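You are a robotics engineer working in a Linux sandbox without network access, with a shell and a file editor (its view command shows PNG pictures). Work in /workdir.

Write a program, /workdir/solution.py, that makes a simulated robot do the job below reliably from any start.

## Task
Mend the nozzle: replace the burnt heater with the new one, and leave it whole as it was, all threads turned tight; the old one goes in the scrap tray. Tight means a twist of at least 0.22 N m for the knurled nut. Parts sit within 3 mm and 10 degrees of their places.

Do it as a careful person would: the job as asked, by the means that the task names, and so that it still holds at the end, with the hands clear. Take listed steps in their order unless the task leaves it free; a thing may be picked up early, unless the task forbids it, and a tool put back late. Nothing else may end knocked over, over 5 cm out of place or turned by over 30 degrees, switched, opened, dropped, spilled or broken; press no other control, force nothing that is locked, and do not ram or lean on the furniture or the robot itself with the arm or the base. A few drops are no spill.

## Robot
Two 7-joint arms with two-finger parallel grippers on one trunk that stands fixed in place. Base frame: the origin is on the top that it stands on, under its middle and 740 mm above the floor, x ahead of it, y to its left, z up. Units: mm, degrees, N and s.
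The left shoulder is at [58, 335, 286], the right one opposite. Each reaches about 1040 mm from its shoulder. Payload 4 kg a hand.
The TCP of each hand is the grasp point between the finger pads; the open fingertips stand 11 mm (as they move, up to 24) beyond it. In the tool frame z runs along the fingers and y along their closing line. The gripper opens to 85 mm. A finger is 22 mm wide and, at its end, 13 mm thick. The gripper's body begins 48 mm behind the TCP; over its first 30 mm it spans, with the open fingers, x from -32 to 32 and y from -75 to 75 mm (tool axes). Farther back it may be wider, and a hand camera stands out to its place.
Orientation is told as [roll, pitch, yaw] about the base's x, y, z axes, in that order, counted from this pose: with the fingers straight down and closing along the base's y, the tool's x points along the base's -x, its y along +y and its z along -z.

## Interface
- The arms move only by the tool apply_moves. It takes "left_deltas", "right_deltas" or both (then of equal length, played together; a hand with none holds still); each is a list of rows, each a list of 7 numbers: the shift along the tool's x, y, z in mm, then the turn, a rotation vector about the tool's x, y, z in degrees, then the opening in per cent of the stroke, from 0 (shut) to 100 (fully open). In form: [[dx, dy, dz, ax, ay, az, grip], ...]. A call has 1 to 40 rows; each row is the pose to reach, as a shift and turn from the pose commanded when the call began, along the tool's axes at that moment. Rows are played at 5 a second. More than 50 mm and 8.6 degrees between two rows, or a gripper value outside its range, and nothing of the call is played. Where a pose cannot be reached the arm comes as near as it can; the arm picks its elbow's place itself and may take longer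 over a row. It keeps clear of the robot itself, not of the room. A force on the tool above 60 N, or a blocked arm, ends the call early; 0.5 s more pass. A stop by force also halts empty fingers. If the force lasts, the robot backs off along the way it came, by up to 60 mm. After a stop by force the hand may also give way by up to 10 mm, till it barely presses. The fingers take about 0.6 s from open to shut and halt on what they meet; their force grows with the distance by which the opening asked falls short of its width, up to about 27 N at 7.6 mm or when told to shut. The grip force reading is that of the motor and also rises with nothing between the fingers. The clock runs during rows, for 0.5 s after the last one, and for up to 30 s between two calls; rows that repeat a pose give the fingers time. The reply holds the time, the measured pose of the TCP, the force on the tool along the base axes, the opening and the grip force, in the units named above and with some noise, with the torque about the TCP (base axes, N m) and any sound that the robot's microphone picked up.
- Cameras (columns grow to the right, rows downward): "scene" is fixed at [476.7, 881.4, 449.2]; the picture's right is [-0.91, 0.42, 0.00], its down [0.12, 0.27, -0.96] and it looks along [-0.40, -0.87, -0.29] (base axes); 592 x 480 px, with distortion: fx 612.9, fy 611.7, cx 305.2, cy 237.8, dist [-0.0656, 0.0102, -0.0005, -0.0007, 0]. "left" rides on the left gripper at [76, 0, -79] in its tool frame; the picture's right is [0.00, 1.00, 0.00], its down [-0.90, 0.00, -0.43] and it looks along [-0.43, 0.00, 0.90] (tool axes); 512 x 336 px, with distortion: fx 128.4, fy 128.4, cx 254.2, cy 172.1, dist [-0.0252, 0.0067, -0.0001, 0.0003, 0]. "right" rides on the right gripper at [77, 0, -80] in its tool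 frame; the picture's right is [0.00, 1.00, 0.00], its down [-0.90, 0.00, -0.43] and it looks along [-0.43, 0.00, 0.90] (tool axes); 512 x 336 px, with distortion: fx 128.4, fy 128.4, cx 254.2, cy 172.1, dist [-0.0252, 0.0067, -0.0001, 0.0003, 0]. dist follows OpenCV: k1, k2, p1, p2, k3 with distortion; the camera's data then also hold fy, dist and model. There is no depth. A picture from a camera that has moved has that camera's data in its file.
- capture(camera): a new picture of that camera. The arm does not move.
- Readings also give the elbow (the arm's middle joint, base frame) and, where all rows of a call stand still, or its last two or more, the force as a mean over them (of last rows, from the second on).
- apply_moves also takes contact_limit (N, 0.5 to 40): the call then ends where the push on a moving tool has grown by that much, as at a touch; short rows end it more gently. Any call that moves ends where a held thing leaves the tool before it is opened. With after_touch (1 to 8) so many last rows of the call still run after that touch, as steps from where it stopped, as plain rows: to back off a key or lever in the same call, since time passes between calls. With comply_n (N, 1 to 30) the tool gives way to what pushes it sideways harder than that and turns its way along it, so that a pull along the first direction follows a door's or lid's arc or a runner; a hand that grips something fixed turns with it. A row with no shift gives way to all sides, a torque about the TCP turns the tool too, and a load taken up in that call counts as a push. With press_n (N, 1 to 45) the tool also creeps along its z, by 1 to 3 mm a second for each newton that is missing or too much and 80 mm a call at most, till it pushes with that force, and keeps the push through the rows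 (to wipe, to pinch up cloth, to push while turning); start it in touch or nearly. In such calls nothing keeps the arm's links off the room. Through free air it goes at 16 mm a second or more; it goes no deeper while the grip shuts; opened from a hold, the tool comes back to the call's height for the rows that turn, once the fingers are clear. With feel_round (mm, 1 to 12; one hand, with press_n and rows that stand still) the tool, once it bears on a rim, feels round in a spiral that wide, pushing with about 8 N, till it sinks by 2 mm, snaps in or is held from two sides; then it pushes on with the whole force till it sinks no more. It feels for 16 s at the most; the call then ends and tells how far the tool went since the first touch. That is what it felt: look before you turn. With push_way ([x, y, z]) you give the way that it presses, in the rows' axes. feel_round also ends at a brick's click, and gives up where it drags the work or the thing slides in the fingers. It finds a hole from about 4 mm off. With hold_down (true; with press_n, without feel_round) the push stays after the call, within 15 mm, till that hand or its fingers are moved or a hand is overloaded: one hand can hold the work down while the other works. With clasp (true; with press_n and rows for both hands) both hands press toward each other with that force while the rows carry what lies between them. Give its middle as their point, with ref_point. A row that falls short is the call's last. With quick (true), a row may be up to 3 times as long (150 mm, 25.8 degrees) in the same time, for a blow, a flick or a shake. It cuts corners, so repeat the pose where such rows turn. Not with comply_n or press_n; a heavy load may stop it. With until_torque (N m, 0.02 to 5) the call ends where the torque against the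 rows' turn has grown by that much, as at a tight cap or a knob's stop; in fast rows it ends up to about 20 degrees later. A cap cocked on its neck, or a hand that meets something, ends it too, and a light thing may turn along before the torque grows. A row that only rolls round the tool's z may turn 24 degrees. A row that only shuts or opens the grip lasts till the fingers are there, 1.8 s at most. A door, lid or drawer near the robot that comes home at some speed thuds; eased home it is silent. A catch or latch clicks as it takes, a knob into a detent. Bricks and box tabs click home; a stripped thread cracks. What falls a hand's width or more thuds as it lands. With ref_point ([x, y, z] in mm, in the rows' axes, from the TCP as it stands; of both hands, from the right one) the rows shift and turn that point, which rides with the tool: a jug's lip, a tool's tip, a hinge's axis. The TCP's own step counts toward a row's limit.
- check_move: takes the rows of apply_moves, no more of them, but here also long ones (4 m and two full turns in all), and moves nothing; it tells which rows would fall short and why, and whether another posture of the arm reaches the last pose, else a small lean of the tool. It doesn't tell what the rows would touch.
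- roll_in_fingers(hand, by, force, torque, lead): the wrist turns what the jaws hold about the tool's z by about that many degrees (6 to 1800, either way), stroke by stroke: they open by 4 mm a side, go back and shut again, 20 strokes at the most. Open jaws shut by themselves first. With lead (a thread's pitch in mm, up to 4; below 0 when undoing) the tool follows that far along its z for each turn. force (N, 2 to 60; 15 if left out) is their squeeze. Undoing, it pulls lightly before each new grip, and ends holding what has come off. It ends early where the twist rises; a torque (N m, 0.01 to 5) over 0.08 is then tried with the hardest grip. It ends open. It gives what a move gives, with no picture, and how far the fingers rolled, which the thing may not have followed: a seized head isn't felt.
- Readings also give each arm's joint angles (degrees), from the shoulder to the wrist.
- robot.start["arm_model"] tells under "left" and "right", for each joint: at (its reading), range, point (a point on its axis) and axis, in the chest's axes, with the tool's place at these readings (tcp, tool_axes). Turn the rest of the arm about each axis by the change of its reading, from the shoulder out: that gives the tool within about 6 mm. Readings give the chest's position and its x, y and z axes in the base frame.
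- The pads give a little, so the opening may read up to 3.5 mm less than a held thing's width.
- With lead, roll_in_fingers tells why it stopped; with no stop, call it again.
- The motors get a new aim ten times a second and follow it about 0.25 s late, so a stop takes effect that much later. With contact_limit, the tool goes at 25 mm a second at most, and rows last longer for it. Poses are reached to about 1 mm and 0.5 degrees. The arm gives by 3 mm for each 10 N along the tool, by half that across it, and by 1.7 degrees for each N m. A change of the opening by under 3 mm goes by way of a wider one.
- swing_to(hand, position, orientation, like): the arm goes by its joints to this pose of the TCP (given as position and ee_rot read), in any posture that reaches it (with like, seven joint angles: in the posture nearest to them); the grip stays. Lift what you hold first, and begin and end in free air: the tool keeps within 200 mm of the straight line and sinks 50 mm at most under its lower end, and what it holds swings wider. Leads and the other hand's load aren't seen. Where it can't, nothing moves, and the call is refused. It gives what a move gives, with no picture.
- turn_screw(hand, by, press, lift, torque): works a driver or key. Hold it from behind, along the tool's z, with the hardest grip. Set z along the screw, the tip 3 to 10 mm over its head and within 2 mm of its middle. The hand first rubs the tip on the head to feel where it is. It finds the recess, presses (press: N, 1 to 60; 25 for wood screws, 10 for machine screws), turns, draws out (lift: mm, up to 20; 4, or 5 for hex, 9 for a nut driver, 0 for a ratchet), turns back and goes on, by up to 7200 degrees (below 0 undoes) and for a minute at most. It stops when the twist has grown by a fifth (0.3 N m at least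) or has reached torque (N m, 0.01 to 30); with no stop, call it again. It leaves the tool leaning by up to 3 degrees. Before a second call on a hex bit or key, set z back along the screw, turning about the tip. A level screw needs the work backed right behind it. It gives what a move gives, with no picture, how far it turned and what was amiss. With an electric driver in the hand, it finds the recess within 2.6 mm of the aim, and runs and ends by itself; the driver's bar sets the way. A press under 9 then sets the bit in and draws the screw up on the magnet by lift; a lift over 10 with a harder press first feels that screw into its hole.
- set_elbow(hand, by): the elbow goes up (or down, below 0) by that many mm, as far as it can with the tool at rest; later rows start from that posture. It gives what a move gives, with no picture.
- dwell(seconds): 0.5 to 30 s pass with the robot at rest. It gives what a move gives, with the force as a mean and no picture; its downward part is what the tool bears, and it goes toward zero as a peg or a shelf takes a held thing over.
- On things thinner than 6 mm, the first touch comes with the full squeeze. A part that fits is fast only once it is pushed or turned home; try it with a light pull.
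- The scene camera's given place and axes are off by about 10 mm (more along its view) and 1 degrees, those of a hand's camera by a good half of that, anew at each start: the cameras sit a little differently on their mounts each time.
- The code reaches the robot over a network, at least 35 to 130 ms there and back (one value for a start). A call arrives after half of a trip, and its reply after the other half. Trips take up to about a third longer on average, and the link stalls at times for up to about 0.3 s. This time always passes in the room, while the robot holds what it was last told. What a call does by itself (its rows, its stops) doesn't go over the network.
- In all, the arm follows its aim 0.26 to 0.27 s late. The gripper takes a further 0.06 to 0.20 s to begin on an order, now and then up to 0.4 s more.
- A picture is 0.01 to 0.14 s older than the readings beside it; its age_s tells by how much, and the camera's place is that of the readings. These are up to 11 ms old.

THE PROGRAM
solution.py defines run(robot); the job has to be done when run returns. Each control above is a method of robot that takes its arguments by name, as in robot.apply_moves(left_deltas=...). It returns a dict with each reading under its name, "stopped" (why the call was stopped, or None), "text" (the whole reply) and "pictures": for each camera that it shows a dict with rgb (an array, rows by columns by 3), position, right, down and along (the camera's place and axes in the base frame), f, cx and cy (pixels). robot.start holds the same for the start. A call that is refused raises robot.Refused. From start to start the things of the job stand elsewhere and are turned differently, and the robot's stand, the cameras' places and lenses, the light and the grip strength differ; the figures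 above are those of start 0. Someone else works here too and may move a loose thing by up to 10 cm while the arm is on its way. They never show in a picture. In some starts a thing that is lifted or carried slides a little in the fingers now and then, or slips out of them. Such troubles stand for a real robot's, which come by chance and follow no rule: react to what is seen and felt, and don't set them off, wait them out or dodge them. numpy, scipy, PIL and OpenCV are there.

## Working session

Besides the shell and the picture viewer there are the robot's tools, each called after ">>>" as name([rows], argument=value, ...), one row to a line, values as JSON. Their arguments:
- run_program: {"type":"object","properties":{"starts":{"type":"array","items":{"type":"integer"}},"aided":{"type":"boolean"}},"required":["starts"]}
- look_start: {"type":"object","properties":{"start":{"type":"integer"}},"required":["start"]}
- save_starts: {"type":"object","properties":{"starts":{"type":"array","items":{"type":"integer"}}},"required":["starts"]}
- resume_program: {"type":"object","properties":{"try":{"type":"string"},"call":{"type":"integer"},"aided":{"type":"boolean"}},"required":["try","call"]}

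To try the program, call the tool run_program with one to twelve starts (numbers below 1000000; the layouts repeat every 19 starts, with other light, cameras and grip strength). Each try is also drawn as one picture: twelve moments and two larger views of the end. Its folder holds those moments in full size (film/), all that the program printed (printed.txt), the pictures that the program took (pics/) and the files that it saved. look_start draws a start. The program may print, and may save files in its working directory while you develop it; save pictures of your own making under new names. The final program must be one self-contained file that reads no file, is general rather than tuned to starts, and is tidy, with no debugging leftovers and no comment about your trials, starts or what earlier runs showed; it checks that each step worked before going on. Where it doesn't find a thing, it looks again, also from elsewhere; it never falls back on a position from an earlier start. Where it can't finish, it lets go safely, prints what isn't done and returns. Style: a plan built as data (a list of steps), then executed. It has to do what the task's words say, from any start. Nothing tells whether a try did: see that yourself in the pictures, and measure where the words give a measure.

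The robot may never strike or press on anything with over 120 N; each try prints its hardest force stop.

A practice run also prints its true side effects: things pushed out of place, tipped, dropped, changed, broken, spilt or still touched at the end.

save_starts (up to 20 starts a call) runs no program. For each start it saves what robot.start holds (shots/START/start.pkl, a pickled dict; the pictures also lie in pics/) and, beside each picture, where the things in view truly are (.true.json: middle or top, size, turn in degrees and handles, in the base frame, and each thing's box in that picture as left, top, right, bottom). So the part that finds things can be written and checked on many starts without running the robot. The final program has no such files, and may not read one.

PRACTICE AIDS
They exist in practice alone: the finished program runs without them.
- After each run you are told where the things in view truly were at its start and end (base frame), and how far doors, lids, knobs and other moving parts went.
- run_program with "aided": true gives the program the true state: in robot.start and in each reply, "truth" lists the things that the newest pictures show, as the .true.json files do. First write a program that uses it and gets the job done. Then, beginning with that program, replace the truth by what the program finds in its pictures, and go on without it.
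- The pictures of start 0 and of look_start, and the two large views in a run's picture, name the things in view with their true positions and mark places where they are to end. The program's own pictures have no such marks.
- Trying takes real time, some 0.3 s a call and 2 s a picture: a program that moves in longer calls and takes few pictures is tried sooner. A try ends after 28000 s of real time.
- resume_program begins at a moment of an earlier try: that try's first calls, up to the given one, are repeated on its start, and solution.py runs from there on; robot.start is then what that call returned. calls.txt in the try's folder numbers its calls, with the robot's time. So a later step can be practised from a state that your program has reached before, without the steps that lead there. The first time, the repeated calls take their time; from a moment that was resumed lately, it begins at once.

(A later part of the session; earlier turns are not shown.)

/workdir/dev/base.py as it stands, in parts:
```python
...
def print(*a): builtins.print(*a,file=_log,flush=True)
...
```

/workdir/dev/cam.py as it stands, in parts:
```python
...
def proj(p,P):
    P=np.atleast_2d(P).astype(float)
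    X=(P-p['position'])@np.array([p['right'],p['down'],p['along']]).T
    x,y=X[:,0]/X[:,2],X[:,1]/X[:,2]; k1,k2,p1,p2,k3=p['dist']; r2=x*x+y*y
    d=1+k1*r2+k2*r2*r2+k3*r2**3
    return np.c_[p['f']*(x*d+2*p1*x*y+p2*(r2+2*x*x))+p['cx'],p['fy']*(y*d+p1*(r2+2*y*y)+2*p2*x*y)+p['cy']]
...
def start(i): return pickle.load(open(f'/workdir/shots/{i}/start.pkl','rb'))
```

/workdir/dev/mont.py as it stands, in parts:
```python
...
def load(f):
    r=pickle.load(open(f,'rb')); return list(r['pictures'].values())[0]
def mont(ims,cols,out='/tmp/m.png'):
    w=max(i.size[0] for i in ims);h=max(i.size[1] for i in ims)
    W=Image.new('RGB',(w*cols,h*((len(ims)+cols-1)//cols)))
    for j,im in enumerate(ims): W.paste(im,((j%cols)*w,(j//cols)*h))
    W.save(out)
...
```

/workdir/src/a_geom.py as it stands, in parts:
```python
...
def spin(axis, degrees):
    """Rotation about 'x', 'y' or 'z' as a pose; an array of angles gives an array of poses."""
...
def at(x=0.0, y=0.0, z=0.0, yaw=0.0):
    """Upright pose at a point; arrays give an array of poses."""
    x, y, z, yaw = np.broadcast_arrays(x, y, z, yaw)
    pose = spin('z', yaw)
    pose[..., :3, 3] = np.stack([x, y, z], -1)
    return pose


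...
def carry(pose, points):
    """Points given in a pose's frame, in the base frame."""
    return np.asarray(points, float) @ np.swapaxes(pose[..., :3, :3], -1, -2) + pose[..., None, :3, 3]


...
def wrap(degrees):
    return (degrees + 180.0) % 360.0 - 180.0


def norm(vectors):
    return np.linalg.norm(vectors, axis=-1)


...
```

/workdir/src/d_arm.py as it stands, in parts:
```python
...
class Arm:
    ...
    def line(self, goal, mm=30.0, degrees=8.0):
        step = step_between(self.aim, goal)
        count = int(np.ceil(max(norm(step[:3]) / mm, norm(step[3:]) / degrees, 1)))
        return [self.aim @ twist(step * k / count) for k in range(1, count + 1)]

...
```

```bash
cd /workdir && cat src/d_arm.py && cat dev/logx.py dev/mont.py dev/cam.py dev/e8.py
```

```text
# ---------------------------------------------------------------- moving one arm

def path_through(corners, mm, degrees):
    """Tool poses along straight legs between corners given as (x, y, z, yaw, tilt)."""
    numbers = []
    for start, end in zip(corners, corners[1:]):
        change = np.subtract(end, start)
        count = int(np.ceil(max(norm(change[:3]) / mm, norm(change[3:]) / degrees, 1e-6)))
        numbers += [start + change * k / count for k in range(1, count + 1)]
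    return tool_pose(*np.transpose(numbers))


class Arm:
    """One arm: its readings, its commanded pose and its plain moves."""

    def __init__(self, robot, name, readings):
        self.robot, self.name, self.readings = robot, name, readings
        x, y, _ = robot.start['arm_model'][name]['point'][0]
        self.shoulder = np.array([x, y, 0.0]) + robot.start['chest position']
        self.side = np.sign(y)
        self.aim = self.pose
        self.opening = STROKE
        self.load = None

    def reading(self, what):
        return np.array(self.readings[f'{self.name}_{what}'], float)

    @property
    def pose(self):
        pose = at(*self.reading('position'))
        pose[:3, :3] = Rotation.from_euler('xyz', self.reading('ee_rot'), degrees=True).as_matrix()
        return pose @ FINGERS_DOWN

    @property
    def width(self):
        return float(self.reading('grip_width'))

    def solids(self):
        return arm_solids(self.shoulder, self.reading('elbow'), self.pose, self.width)

    def rows(self, poses, openings):
        percent = np.clip(np.broadcast_to(openings, len(poses)) / STROKE * 100, 0, 100)
        rows, turn = [], np.zeros(3)
        for pose, grip in zip(poses, percent):
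            shift, short = np.split(step_between(self.aim, pose), 2)
            turn = min(short, short - 360 * unit(short), key=lambda way: norm(way - turn))
            rows.append(np.r_[shift, turn, grip].tolist())
        return {f'{self.name}_deltas': rows}

    def play(self, poses, openings=None, **options):
        """Run through the poses, one row each. Returns why the robot stopped early, or None."""
        openings = np.broadcast_to(self.opening if openings is None else openings, len(poses))
        for first in range(0, len(poses), 40):
            batch, grips = poses[first:first + 40], openings[first:first + 40]
            reply = self.robot.apply_moves(**self.rows(batch, grips), **options)
            self.readings.update(reply)
            stopped = reply['stopped']
            if not stopped and norm(place_of(self.pose) - place_of(batch[-1])) > 12:
                stopped = 'the arm fell short'
            if stopped:
                self.aim = self.aim_after_stop(batch, stopped)
                return stopped
            self.aim, self.opening = batch[-1], float(grips[-1])
        return None

    def aim_after_stop(self, poses, why):
        if "row's line" not in why:
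            return self.pose
        ends = np.concatenate([[self.aim], poses])
        start, leg = place_of(ends[:-1]), np.diff(place_of(ends), axis=0)
        share = np.clip(dot(place_of(self.pose) - start, leg) / np.maximum(dot(leg, leg), 1e-9), 0, 1)
        row = np.argmin(norm(start + share[:, None] * leg - place_of(self.pose)))
        return ends[row] @ twist(step_between(ends[row], ends[row + 1]) * share[row])

    def line(self, goal, mm=30.0, degrees=8.0):
        step = step_between(self.aim, goal)
        count = int(np.ceil(max(norm(step[:3]) / mm, norm(step[3:]) / degrees, 1)))
        return [self.aim @ twist(step * k / count) for k in range(1, count + 1)]

    def go(self, goal, mm=30.0, **options):
        """Straight move. Returns why the robot stopped early, or None."""
        return self.play(self.line(goal, mm), **options)

    def set_opening(self, width):
        self.play([self.aim] * 3, width)

    def mean_force(self):
        self.play([self.aim] * 4)
        return self.reading('mean force')

    def can_follow(self, poses):
        poses = poses[::-1][::len(poses) // 40 + 1][::-1]
        return 'fall short' not in self.robot.check_move(**self.rows(poses, self.opening))['text']

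    def swing(self, goal):
        """Go by the joints to a pose, elbow up. Returns whether the arm got there."""
        angles = Rotation.from_matrix((goal @ FINGERS_DOWN)[:3, :3]).as_euler('xyz', degrees=True)
        try:
            reply = self.robot.swing_to(hand=self.name, position=place_of(goal).tolist(), orientation=angles.tolist(),
                                        like=posture(self.shoulder, goal)[0].tolist())
        except self.robot.Refused:
            return False
        self.readings.update(reply)
        arrived = not reply['stopped'] and norm(place_of(self.pose) - place_of(goal)) < 8
        self.aim = goal if arrived else self.pose
        return arrived

    def room(self, poses, width, solids, load=()):
        """Margin at each tool pose: clearance beyond the least allowed, or room in the joints."""
        joints, elbow, wrist = posture(self.shoulder, poses)
        hand = np.vstack([hand_balls(width), *load])
        points = carry(poses, hand[:, :3])
        high = hand[:, 2] < -55
        bench = np.min(points[..., high, 2] - hand[high, 3], -1)
        share = np.linspace(0, 1, 7)[:, None]
        forearm = wrist[..., None, :] + share * (elbow - wrist)[..., None, :]
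        upper_arm = elbow[..., None, :] + 0.7 * share * (self.shoulder - elbow)[..., None, :]
        points = np.concatenate([points, forearm], -2)
        gaps = distance_to(solids + pedestal(self.shoulder), points) - np.r_[hand[:, 3], np.full(7, 48)]
        clearance = np.minimum(np.min(gaps, -1), np.min(distance_to(solids, upper_arm), -1) - 56)
        return np.minimum(np.minimum(clearance, bench - 8), 2 * joint_room(joints))


# ================= dev only
import builtins, pickle, time
_log = open('log.txt', 'w')
def log(*a): builtins.print(*a, file=_log, flush=True)
class Spy:
    """wraps the robot: logs calls, saves pictures with the truth"""
    def __init__(s, robot):
        s.r = robot; s.start = robot.start; s.Refused = robot.Refused; s.n = 0; s.last = dict(robot.start); s.calls = 0; s.truth = {}
        s.note(robot.start)
        pickle.dump(robot.start, open('start.pkl', 'wb'))
    def note(s, r):
        for t in r.get('truth', []):
            if 'centre' in t:
                o = s.truth.get(t['name']); s.truth[t['name']] = t
    def __getattr__(s, name):
        def f(**kw):
            t = time.time()
            try: r = getattr(s.r, name)(**kw)
            except s.Refused as e:
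                s.calls += 1
                log('   #%d REFUSED' % s.calls, name, str(e)[:300]); raise
            s.calls += 1; s.note(r)
            if name == 'capture':
                pickle.dump(dict(r, readings={k: v for k, v in s.last.items() if k not in ('pictures', 'text', 'truth', 'arm_model')}, known=dict(s.truth), tag=getattr(s, 'tag', None) if 'tag' in s.__dict__ else None), open('snap%03d_%s.pkl' % (s.n, kw['camera']), 'wb'))
                log('   #%d snap%03d_%s' % (s.calls, s.n, kw['camera'])); s.n += 1
            elif name == 'check_move':
                if 'fall short' in r['text']: log('   #%d check' % s.calls, r['text'][:100], '...', r['text'][-160:])
            else:
                s.last.update(r)
                h = kw.get('hand') or [k[:-7] for k in kw if k.endswith('_deltas')][0]
                ex = {k: v for k, v in r.items() if not k.startswith(('left', 'right', 'chest')) and k not in ('text', 'truth', 'pictures', 'stopped', 'time_s')}
                log(('   #%d %s %s t%.0f p%s r%s F%s T%.2f w%.1f q%s %s %s' % (s.calls, name[:5], h[0], r['time_s'], r[h + '_position'], r[h + '_ee_rot'], r.get(h + '_mean force', r[h + '_wrist_force']), r[h + '_wrist_torque'][2], r[h + '_grip_width'], [round(q) for q in r[h + '_joint angles']], (r['stopped'] or '').replace('stopped in row', 'STOP').replace('the force on the tool changed by as much as was asked; the commanded pose now lies on the row\'s line, as far along as the tool got', 'touch'), ex or '')).replace(',', ''))
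            return r
        return f
import sys,glob,pickle,numpy as np
from PIL import Image,ImageDraw
def load(f):
    r=pickle.load(open(f,'rb')); return list(r['pictures'].values())[0]
def mont(ims,cols,out='/tmp/m.png'):
    w=max(i.size[0] for i in ims);h=max(i.size[1] for i in ims)
    W=Image.new('RGB',(w*cols,h*((len(ims)+cols-1)//cols)))
    for j,im in enumerate(ims): W.paste(im,((j%cols)*w,(j//cols)*h))
    W.save(out)
if __name__=='__main__':
    # mont.py out cols scale x0,y0,x1,y1 files...
    out,cols,sc,box=sys.argv[1],int(sys.argv[2]),float(sys.argv[3]),sys.argv[4]
    ims=[]
    for f in sys.argv[5:]:
        im=Image.fromarray(load(f)['rgb']) if f.endswith('pkl') else Image.open(f).convert('RGB')
        if box!='-': im=im.crop(tuple(map(int,box.split(','))))
        im=im.resize((int(im.size[0]*sc),int(im.size[1]*sc)),Image.BICUBIC)
        ImageDraw.Draw(im).text((3,3),'/'.join(f.split('/')[-2:]),fill=(255,0,255)); ims.append(im)
    mont(ims,cols,out)
import numpy as np,cv2,pickle
def proj(p,P):
    P=np.atleast_2d(P).astype(float)
    X=(P-p['position'])@np.array([p['right'],p['down'],p['along']]).T
    x,y=X[:,0]/X[:,2],X[:,1]/X[:,2]; k1,k2,p1,p2,k3=p['dist']; r2=x*x+y*y
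    d=1+k1*r2+k2*r2*r2+k3*r2**3
    return np.c_[p['f']*(x*d+2*p1*x*y+p2*(r2+2*x*x))+p['cx'],p['fy']*(y*d+p1*(r2+2*y*y)+2*p2*x*y)+p['cy']]
def ray(p,uv):
    K=np.array([[p['f'],0,p['cx']],[0,p['fy'],p['cy']],[0,0,1]])
    n=cv2.undistortPoints(np.array(uv,float).reshape(-1,1,2),K,np.array(p['dist'])).reshape(-1,2)
    d=np.c_[n,np.ones(len(n))]@np.array([p['right'],p['down'],p['along']]); return d/np.linalg.norm(d,axis=1,keepdims=True)
def onz(p,uv,z):
    d=ray(p,uv); return p['position']+d*((z-p['position'][2])/d[:,2])[:,None]
def start(i): return pickle.load(open(f'/workdir/shots/{i}/start.pkl','rb'))
def run(robot):
    robot=Spy(robot); rd=dict(robot.start)
    arms=[Arm(robot,n,rd) for n in('left','right')]
    arms.sort(key=lambda a:-a.side*a.pose[1,3])
    for k,a in enumerate(arms):
        a.go(raised(a.aim,max(0,400-a.aim[2,3])),45)
        for p in (tool_pose(330,a.side*100,400,180-a.side*10),tool_pose(330,a.side*450,400,180+a.side*10),tool_pose(-30,a.side*670,450,180+a.side*90))[1-k:]:
            log('swing',a.swing(p)); robot.capture(camera=a.name)
    robot.capture(camera='scene')
    x,y,_=robot.truth['knurled nut']['centre']
    best=[]
    yaws=np.arange(-180,180,15.)
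    for a,o in (arms,arms[::-1]):
        sol=MAST+pedestal(o.shoulder)+o.solids()
        r=np.minimum(a.room(tool_pose(x,y,108,yaws),62,sol),a.room(tool_pose(x,y,190,yaws),85,sol))
        log(a.name,r.round()); best.append((np.clip(r,0,25).sum(),a,r))
    _,a,r=max(best,key=lambda t:t[0])
    az=np.degrees(np.arctan2(y-a.shoulder[1],x-a.shoulder[0]))+180
    ok=np.sort(wrap(yaws[r>1]-az)); ok=ok[np.abs(ok)<125]+az
    log(ok)
    def travel(p):
        q=tool_numbers(a.aim); g=np.array(p,float); q[3]=wrap(q[3]-az)+az
        path=path_through([q,np.r_[q[:2],max(q[2],g[2]),q[3:]],np.r_[g[:2],max(q[2],g[2]),g[3:]],g],40,8)
        if a.can_follow(path): log(a.play(path))
        else: log('swing',a.swing(tool_pose(*g)))
        robot.capture(camera=a.name)
    m=ok[len(ok)//2]
    a.swing(tool_pose(300,y*.5+a.side*100,400,az))
    travel([x+40,y+a.side*50,300,m,0])
    for k,yw in enumerate((ok[0],m,ok[-1])):
        travel([x,y,(190,230,190)[k],yw,0])
    travel([x,y,165,ok[-2],0])
    travel([x+70,y+a.side*40,230,m,0])
```

View /workdir/start0/pics/000_scene.png

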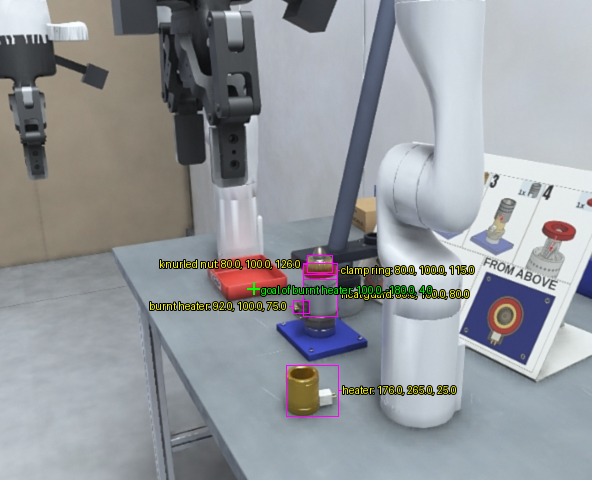

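```bash
cd /workdir && ls runs/013_start1 runs/011_start0 && python dev/mont.py /tmp/m.png 3 1 - runs/013_start1/snap*.pkl && cat shots/1/pics/*scene.true.json | head -80; nproc; python -c "import cv2,scipy,numpy;print(cv2.__version__,scipy.__version__,numpy.__version__)"
```

```text
runs/011_start0:
calls.txt
film
film.png
log.txt
pics
printed.txt
snap000_left.pkl
snap001_left.pkl
snap002_left.pkl
snap003_right.pkl
snap004_right.pkl
snap005_right.pkl
snap006_scene.pkl
snap007_right.pkl
snap008_right.pkl
snap009_right.pkl
snap010_right.pkl
snap011_right.pkl
snap012_right.pkl
snap013_right.pkl
solution.py
start.pkl

runs/013_start1:
calls.txt
film
film.png
log.txt
pics
printed.txt
snap000_right.pkl
snap001_right.pkl
snap002_left.pkl
snap003_left.pkl
snap004_left.pkl
snap005_scene.pkl
snap006_left.pkl
snap007_left.pkl
snap008_left.pkl
snap009_left.pkl
snap010_left.pkl
snap011_left.pkl
solution.py
start.pkl
{"time_s": 0.0, "things": [{"name": "heater", "centre": [197.0, -363.0, 25.0], "size": [41.0, 64.0, 50.0], "yaw": -19.0, "tilt": 0, "foot_top_z": [0.0, 50.0], "box": [353, 259, 378, 284]}, {"name": "heat guard", "centre": [170.0, -150.0, 80.0], "size": [52.0, 52.0, 60.0], "yaw": -90.0, "tilt": 0, "foot_top_z": [50.0, 110.0], "box": [298, 260, 315, 289]}, {"name": "clamp ring", "centre": [170.0, -150.0, 115.0], "size": [52.0, 52.0, 9.0], "yaw": -90.0, "tilt": 0, "foot_top_z": [110.0, 119.0], "box": [298, 252, 316, 263]}, {"name": "knurled nut", "centre": [170.0, -150.0, 126.0], "size": [37.0, 37.0, 15.0], "yaw": -90.0, "tilt": 0, "foot_top_z": [119.0, 134.0], "box": [302, 246, 318, 257]}, {"name": "burnt heater", "centre": [158.0, -150.0, 75.0], "size": [41.0, 64.0, 50.0], "yaw": -90.0, "tilt": 0, "foot_top_z": [50.0, 100.0]}, {"name": "scrap tray", "top": [150.0, 130.0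, 4.0], "size": [142.0, 112.0], "yaw": -93.0}, {"name": "leaflet", "centre": [411.0, -65.0, 133.0], "size": [420.0, 193.0, 265.0], "yaw": -91.0, "tilt": 0, "foot_top_z": [0.0, 265.0], "box": [110, 165, 298, 325]}]}2
4.12.0 1.16.1 2.3.5
```

View /tmp/m.png

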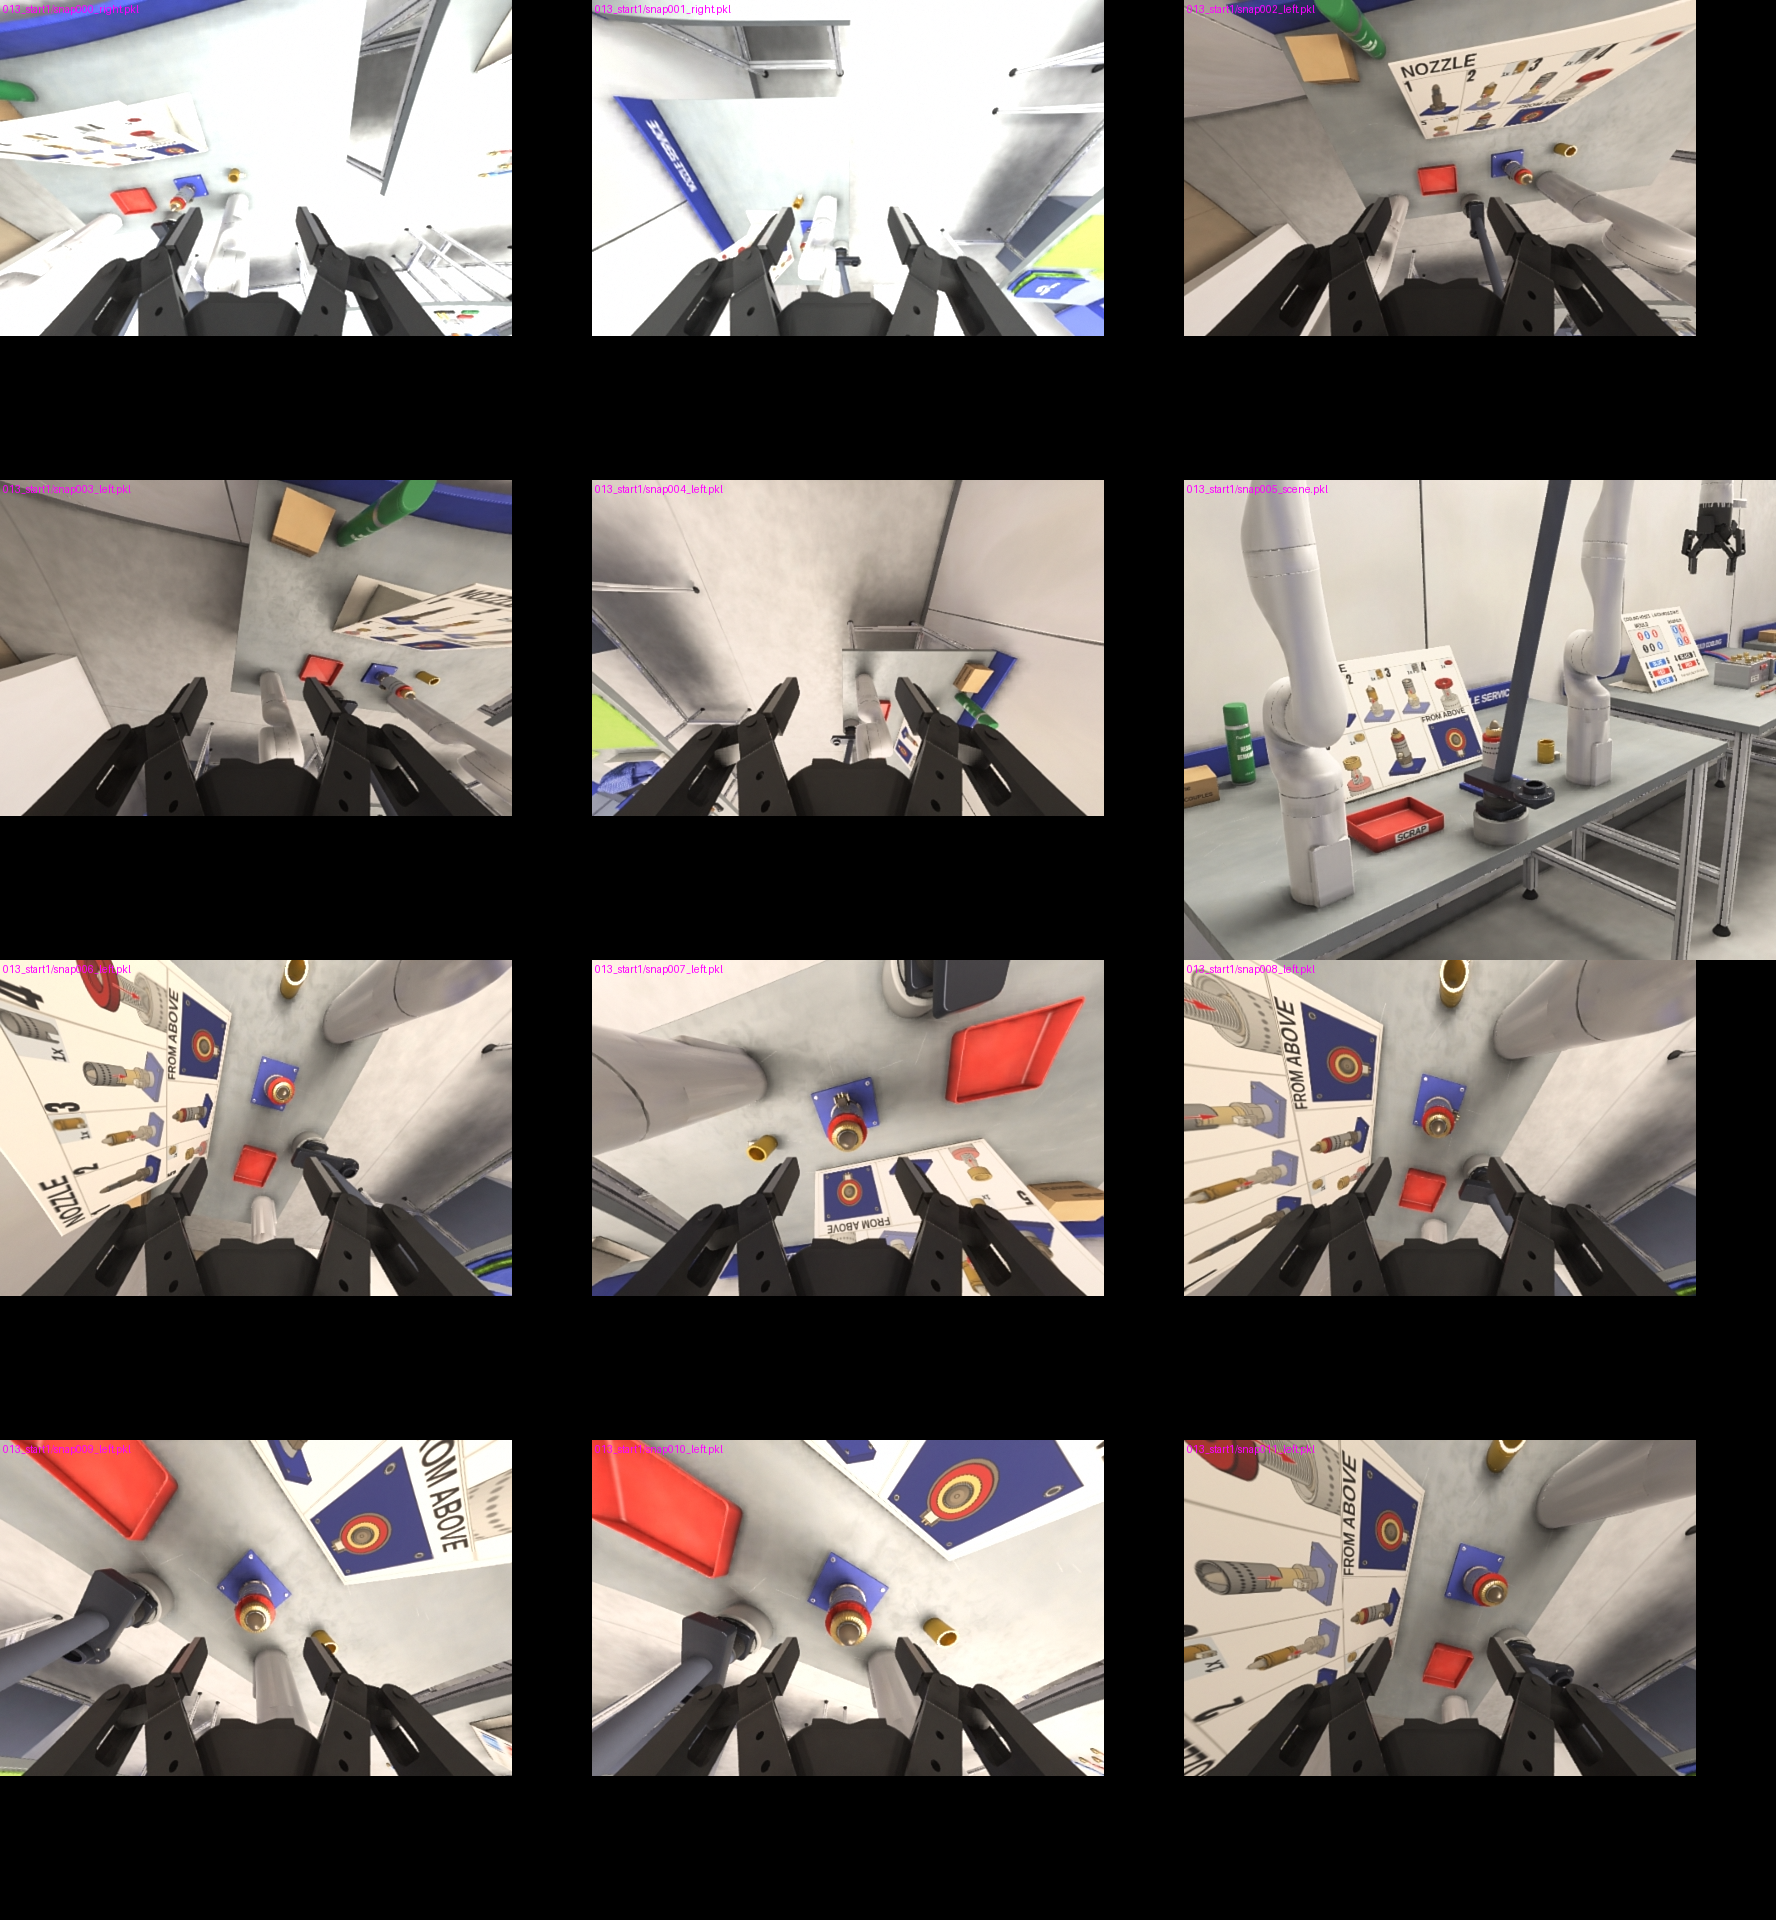

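```bash
cd /workdir && ls runs/007_start7 runs/004_start7 | tr '\n' ' ' && python dev/mont.py /tmp/m.png 5 2 166,80,346,250 runs/007_start7/snap*.pkl
```

```text
runs/004_start7: calls.txt film film.png pics printed.txt snap00_right.pkl snap01_right.pkl snap02_right.pkl snap03_scene.pkl snap04_right.pkl snap05_scene.pkl snap06_right.pkl snap07_scene.pkl snap08_right.pkl snap09_scene.pkl solution.py  runs/007_start7: calls.txt film film.png log.txt pics printed.txt snap00_rightheld.pkl snap01_rightparked.pkl snap02_rightpost.pkl snap03_rightgrip.pkl snap04_rightlifted.pkl snap05_scenelifted.pkl snap06_rightheld.pkl snap07_rightparked.pkl snap08_rightpost.pkl snap09_rightgrip.pkl snap10_rightlifted.pkl snap11_scenelifted.pkl snap12_rightheld.pkl snap13_rightparked.pkl snap14_rightpost.pkl snap15_rightgrip.pkl snap16_rightlifted.pkl snap17_scenelifted.pkl snap18_rightheld.pkl solution.py 
```

View /tmp/m.png

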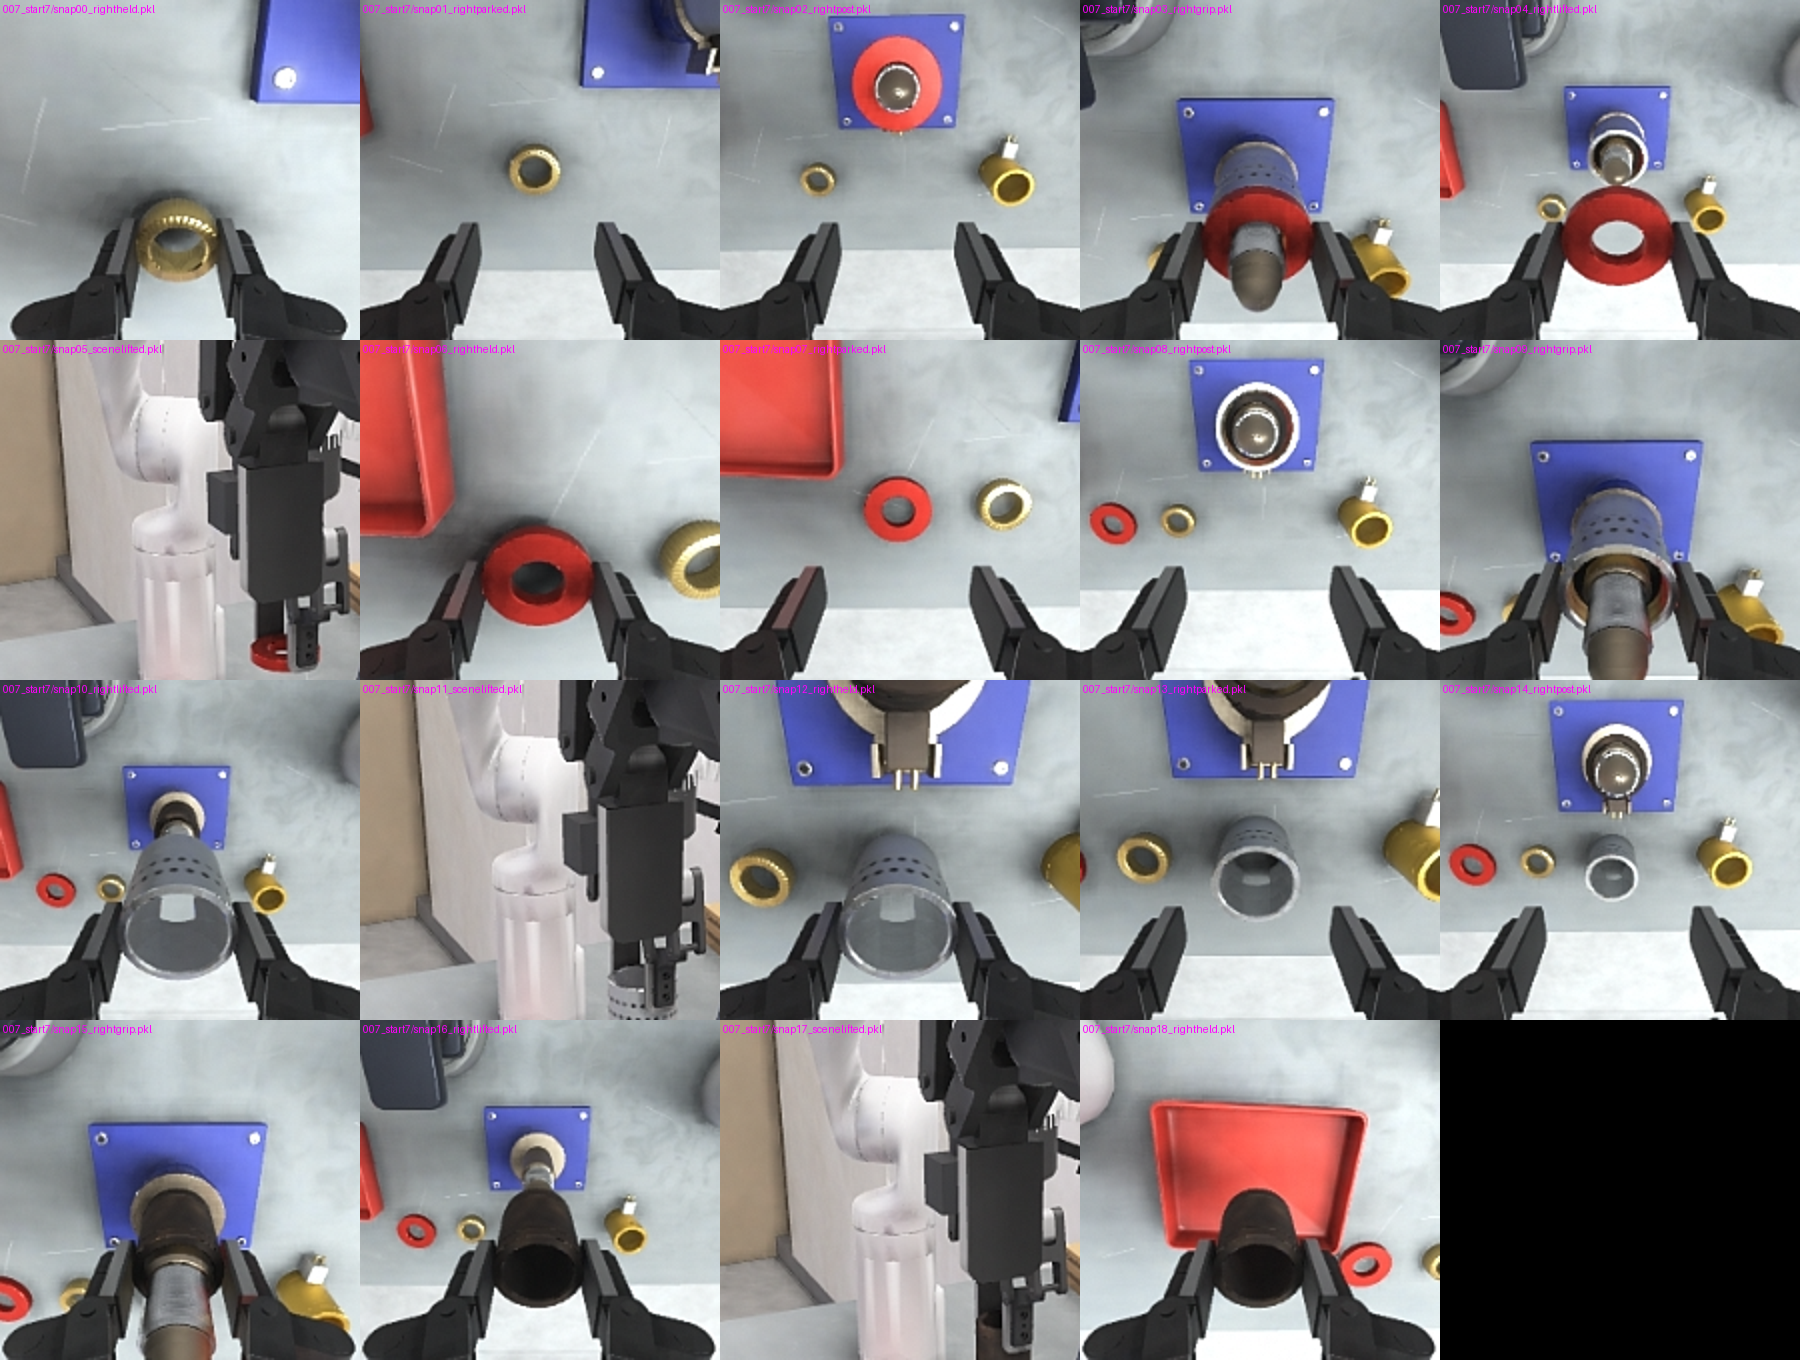

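```bash
cd /workdir && cat > dev/data.py <<'EOF'
import glob,pickle,os,numpy as np
SURVEY={int(d.split('start')[1]):d for p in('011','013','014') for d in glob.glob(f'/workdir/runs/{p}_start*')}
def snaps(d):
    return [(f,pickle.load(open(f,'rb'))) for f in sorted(glob.glob(d+'/snap*.pkl'))]
def pic(r): return list(r['pictures'].items())[0]
def truth(d):
    T={}
    for r in [pickle.load(open(d+'/start.pkl','rb'))]+[r for f,r in snaps(d)]:
        for t in r.get('truth',[]): T.setdefault(t['name'],t)
    return T
EOF
cat > /tmp/a.py <<'EOF'
import sys; sys.path.insert(0,'/workdir/dev')
from data import *; from cam import *; from mont import mont
from PIL import Image,ImageDraw
ims=[]
for s in sorted(SURVEY):
    T=truth(SURVEY[s]); c=np.array(T['heater']['centre']); L=[]
    for f,r in snaps(SURVEY[s]):
        n,p=pic(r)
        if n=='scene': continue
        if (c-p['position'])@p['along']<30: continue
        u,v=proj(p,c)[0]
        if 20<u<490 and 20<v<200: L.append((np.linalg.norm(c-p['position']),n,u,v,p))
    out=[]
    for nm in('left','right'):
        out+=sorted([l for l in L if l[1]==nm],key=lambda l:l[0])[:2]
    for d,n,u,v,p in out[:3]:
        im=Image.fromarray(p['rgb']).crop((int(u-25),int(v-25),int(u+25),int(v+25))).resize((150,150),Image.BICUBIC); ImageDraw.Draw(im).text((2,2),f'{s} {n} {d:.0f}',fill=(255,0,255)); ims.append(im)
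mont(ims,10)
EOF
python /tmp/a.py
```

```text
(no output)
```

View /tmp/m.png

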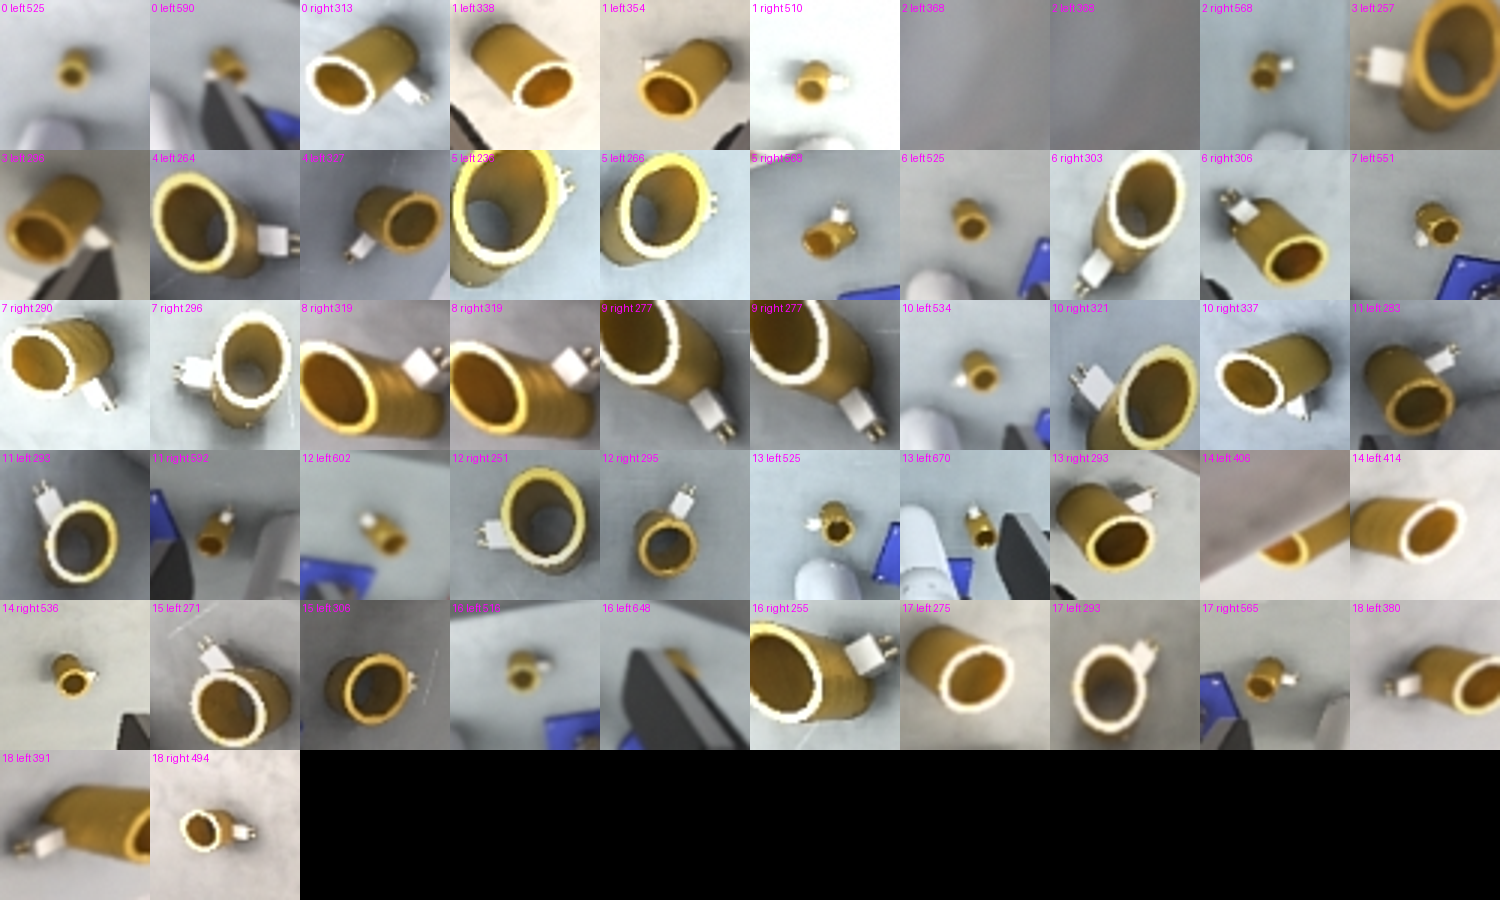

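```bash
cd /workdir && cat > /tmp/a.py <<'EOF'
import sys; sys.path.insert(0,'/workdir/dev')
from data import *; from cam import *; from mont import mont
from PIL import Image,ImageDraw
import cv2
exec(open('/workdir/src/a_geom.py').read())
def rect(p,F,lean):
    u,w=np.meshgrid(np.arange(-240,240,1.),np.arange(320,-20,-1.))
    P=carry(F@at(0,-96.5,0)@spin('x',-lean),np.c_[u.ravel(),0*u.ravel(),w.ravel()])
    uv=proj(p,P).astype(np.float32).reshape(*u.shape,2)
    return cv2.remap(p['rgb'],uv[...,0],uv[...,1],cv2.INTER_LINEAR)
ims=[]
for s,ks in((1,(2,8,5)),(4,(2,8,5))):
    T=truth(SURVEY[s]); t=T['leaflet']; F=at(*t['centre'][:2],0,t['yaw']); S=snaps(SURVEY[s]); print(t)
    for lean in ((20,25) if s==1 else (22,)):
        for k in ks:
            im=Image.fromarray(rect(pic(S[k][1])[1],F,lean)); d=ImageDraw.Draw(im)
            for x in range(-200,201,50): d.line([(x+240,0),(x+240,340)],fill=(0,255,255)); d.text((x+242,328),str(x),fill=(255,0,0))
            for y in range(0,301,50): d.line([(0,320-y),(480,320-y)],fill=(0,255,255)); d.text((0,310-y),str(y),fill=(255,0,0))
            ims.append(im)
mont(ims,3)
for s in sorted(SURVEY):
    T=truth(SURVEY[s]); t=T.get('leaflet'); n=T['knurled nut']; 
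    F=at(*n['centre'][:2],0,n['yaw']-90); 
    print(s,t['size'],carry(np.linalg.inv(F),[t['centre']]).round()[0],wrap(t['yaw']-n['yaw']),'heater',carry(np.linalg.inv(F),[T['heater']['centre']]).round()[0],wrap(T['heater']['yaw']-n['yaw']),'tray',carry(np.linalg.inv(F),[T['scrap tray']['top']]).round()[0],wrap(T['scrap tray']['yaw']-n['yaw']))
EOF
python /tmp/a.py
```

```text
{'name': 'leaflet', 'centre': [411.0, -65.0, 133.0], 'size': [420.0, 193.0, 265.0], 'yaw': -91.0, 'tilt': 0, 'foot_top_z': [0.0, 265.0]}
{'name': 'leaflet', 'centre': [397.0, -192.0, 133.0], 'size': [420.0, 193.0, 265.0], 'yaw': -93.0, 'tilt': 0, 'foot_top_z': [0.0, 265.0]}
0 [420.0, 193.0, 265.0] [-263.   38.  133.] 7.0 heater [ 96. 165.  25.] 168.0 tray [  20. -280.    4.] -3.0
1 [420.0, 193.0, 265.0] [-241.  -85.  133.] -1.0 heater [-27. 213.  25.] 71.0 tray [  20. -280.    4.] -3.0
2 [420.0, 193.0, 265.0] [-217.   11.  133.] 1.0 heater [115. 248.  25.] 8.0 tray [  20. -280.    4.] -3.0
3 [420.0, 193.0, 265.0] [-272.   16.  133.] -9.0 heater [129. -77.  25.] 66.0 tray [  20. -280.    4.] -3.0
4 [420.0, 193.0, 265.0] [-227.   42.  133.] -3.0 heater [137.  56.  25.] -109.0 tray [  20. -280.    4.] -3.0
5 [420.0, 193.0, 265.0] [-349.   53.  133.] 7.0 heater [-148.  -14.   25.] 147.0 tray [  20. -280.    4.] -3.0
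6 [420.0, 193.0, 265.0] [-315.    2.  133.] -4.0 heater [ 62. 162.  25.] -130.0 tray [  20. -280.    4.] -3.0
7 [420.0, 193.0, 265.0] [-326.   20.  133.] 11.0 heater [ 89. 116.  25.] 171.0 tray [  20. -280.    4.] -3.0
8 [420.0, 193.0, 265.0] [-324.  -92.  133.] 16.0 heater [ 64. 224.  25.] -44.0 tray [  20. -280.    4.] -3.0
9 [420.0, 193.0, 265.0] [-240.  -33.  133.] 1.0 heater [ 98. 146.  25.] -136.0 tray [  20. -280.    4.] -3.0
10 [420.0, 193.0, 265.0] [-301.  -10.  133.] 19.0 heater [ 98. 189.  25.] 143.0 tray [  20. -280.    4.] -3.0
11 [420.0, 193.0, 265.0] [-224.   80.  133.] 15.0 heater [ 15. 134.  25.] 136.0 tray [  20. -280.    4.] -3.0
12 [420.0, 193.0, 265.0] [-272.  126.  133.] 17.0 heater [122. -22.  25.] 63.0 tray [  20. -280.    4.] -3.0
13 [420.0, 193.0, 265.0] [-351. -115.  133.] 1.0 heater [ 41. 155.  25.] 115.0 tray [  20. -280.    4.] -3.0
14 [420.0, 193.0, 265.0] [-213.  137.  133.] 3.0 heater [ 35. 298.  25.] 68.0 tray [  20. -280.    4.] -3.0
15 [420.0, 193.0, 265.0] [-223.   81.  133.] 18.0 heater [88. 97. 25.] 20.0 tray [  20. -280.    4.] -3.0
16 [420.0, 193.0, 265.0] [-337.  -71.  133.] -2.0 heater [143.  66.  25.] -97.0 tray [  20. -280.    4.] -3.0
17 [420.0, 193.0, 265.0] [-292.   19.  133.] 20.0 heater [-36. 141.  25.] 66.0 tray [  20. -280.    4.] -3.0
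18 [420.0, 193.0, 265.0] [-355.  -94.  133.] -8.0 heater [124. 276.  25.] -88.0 tray [  20. -280.    4.] -3.0
```

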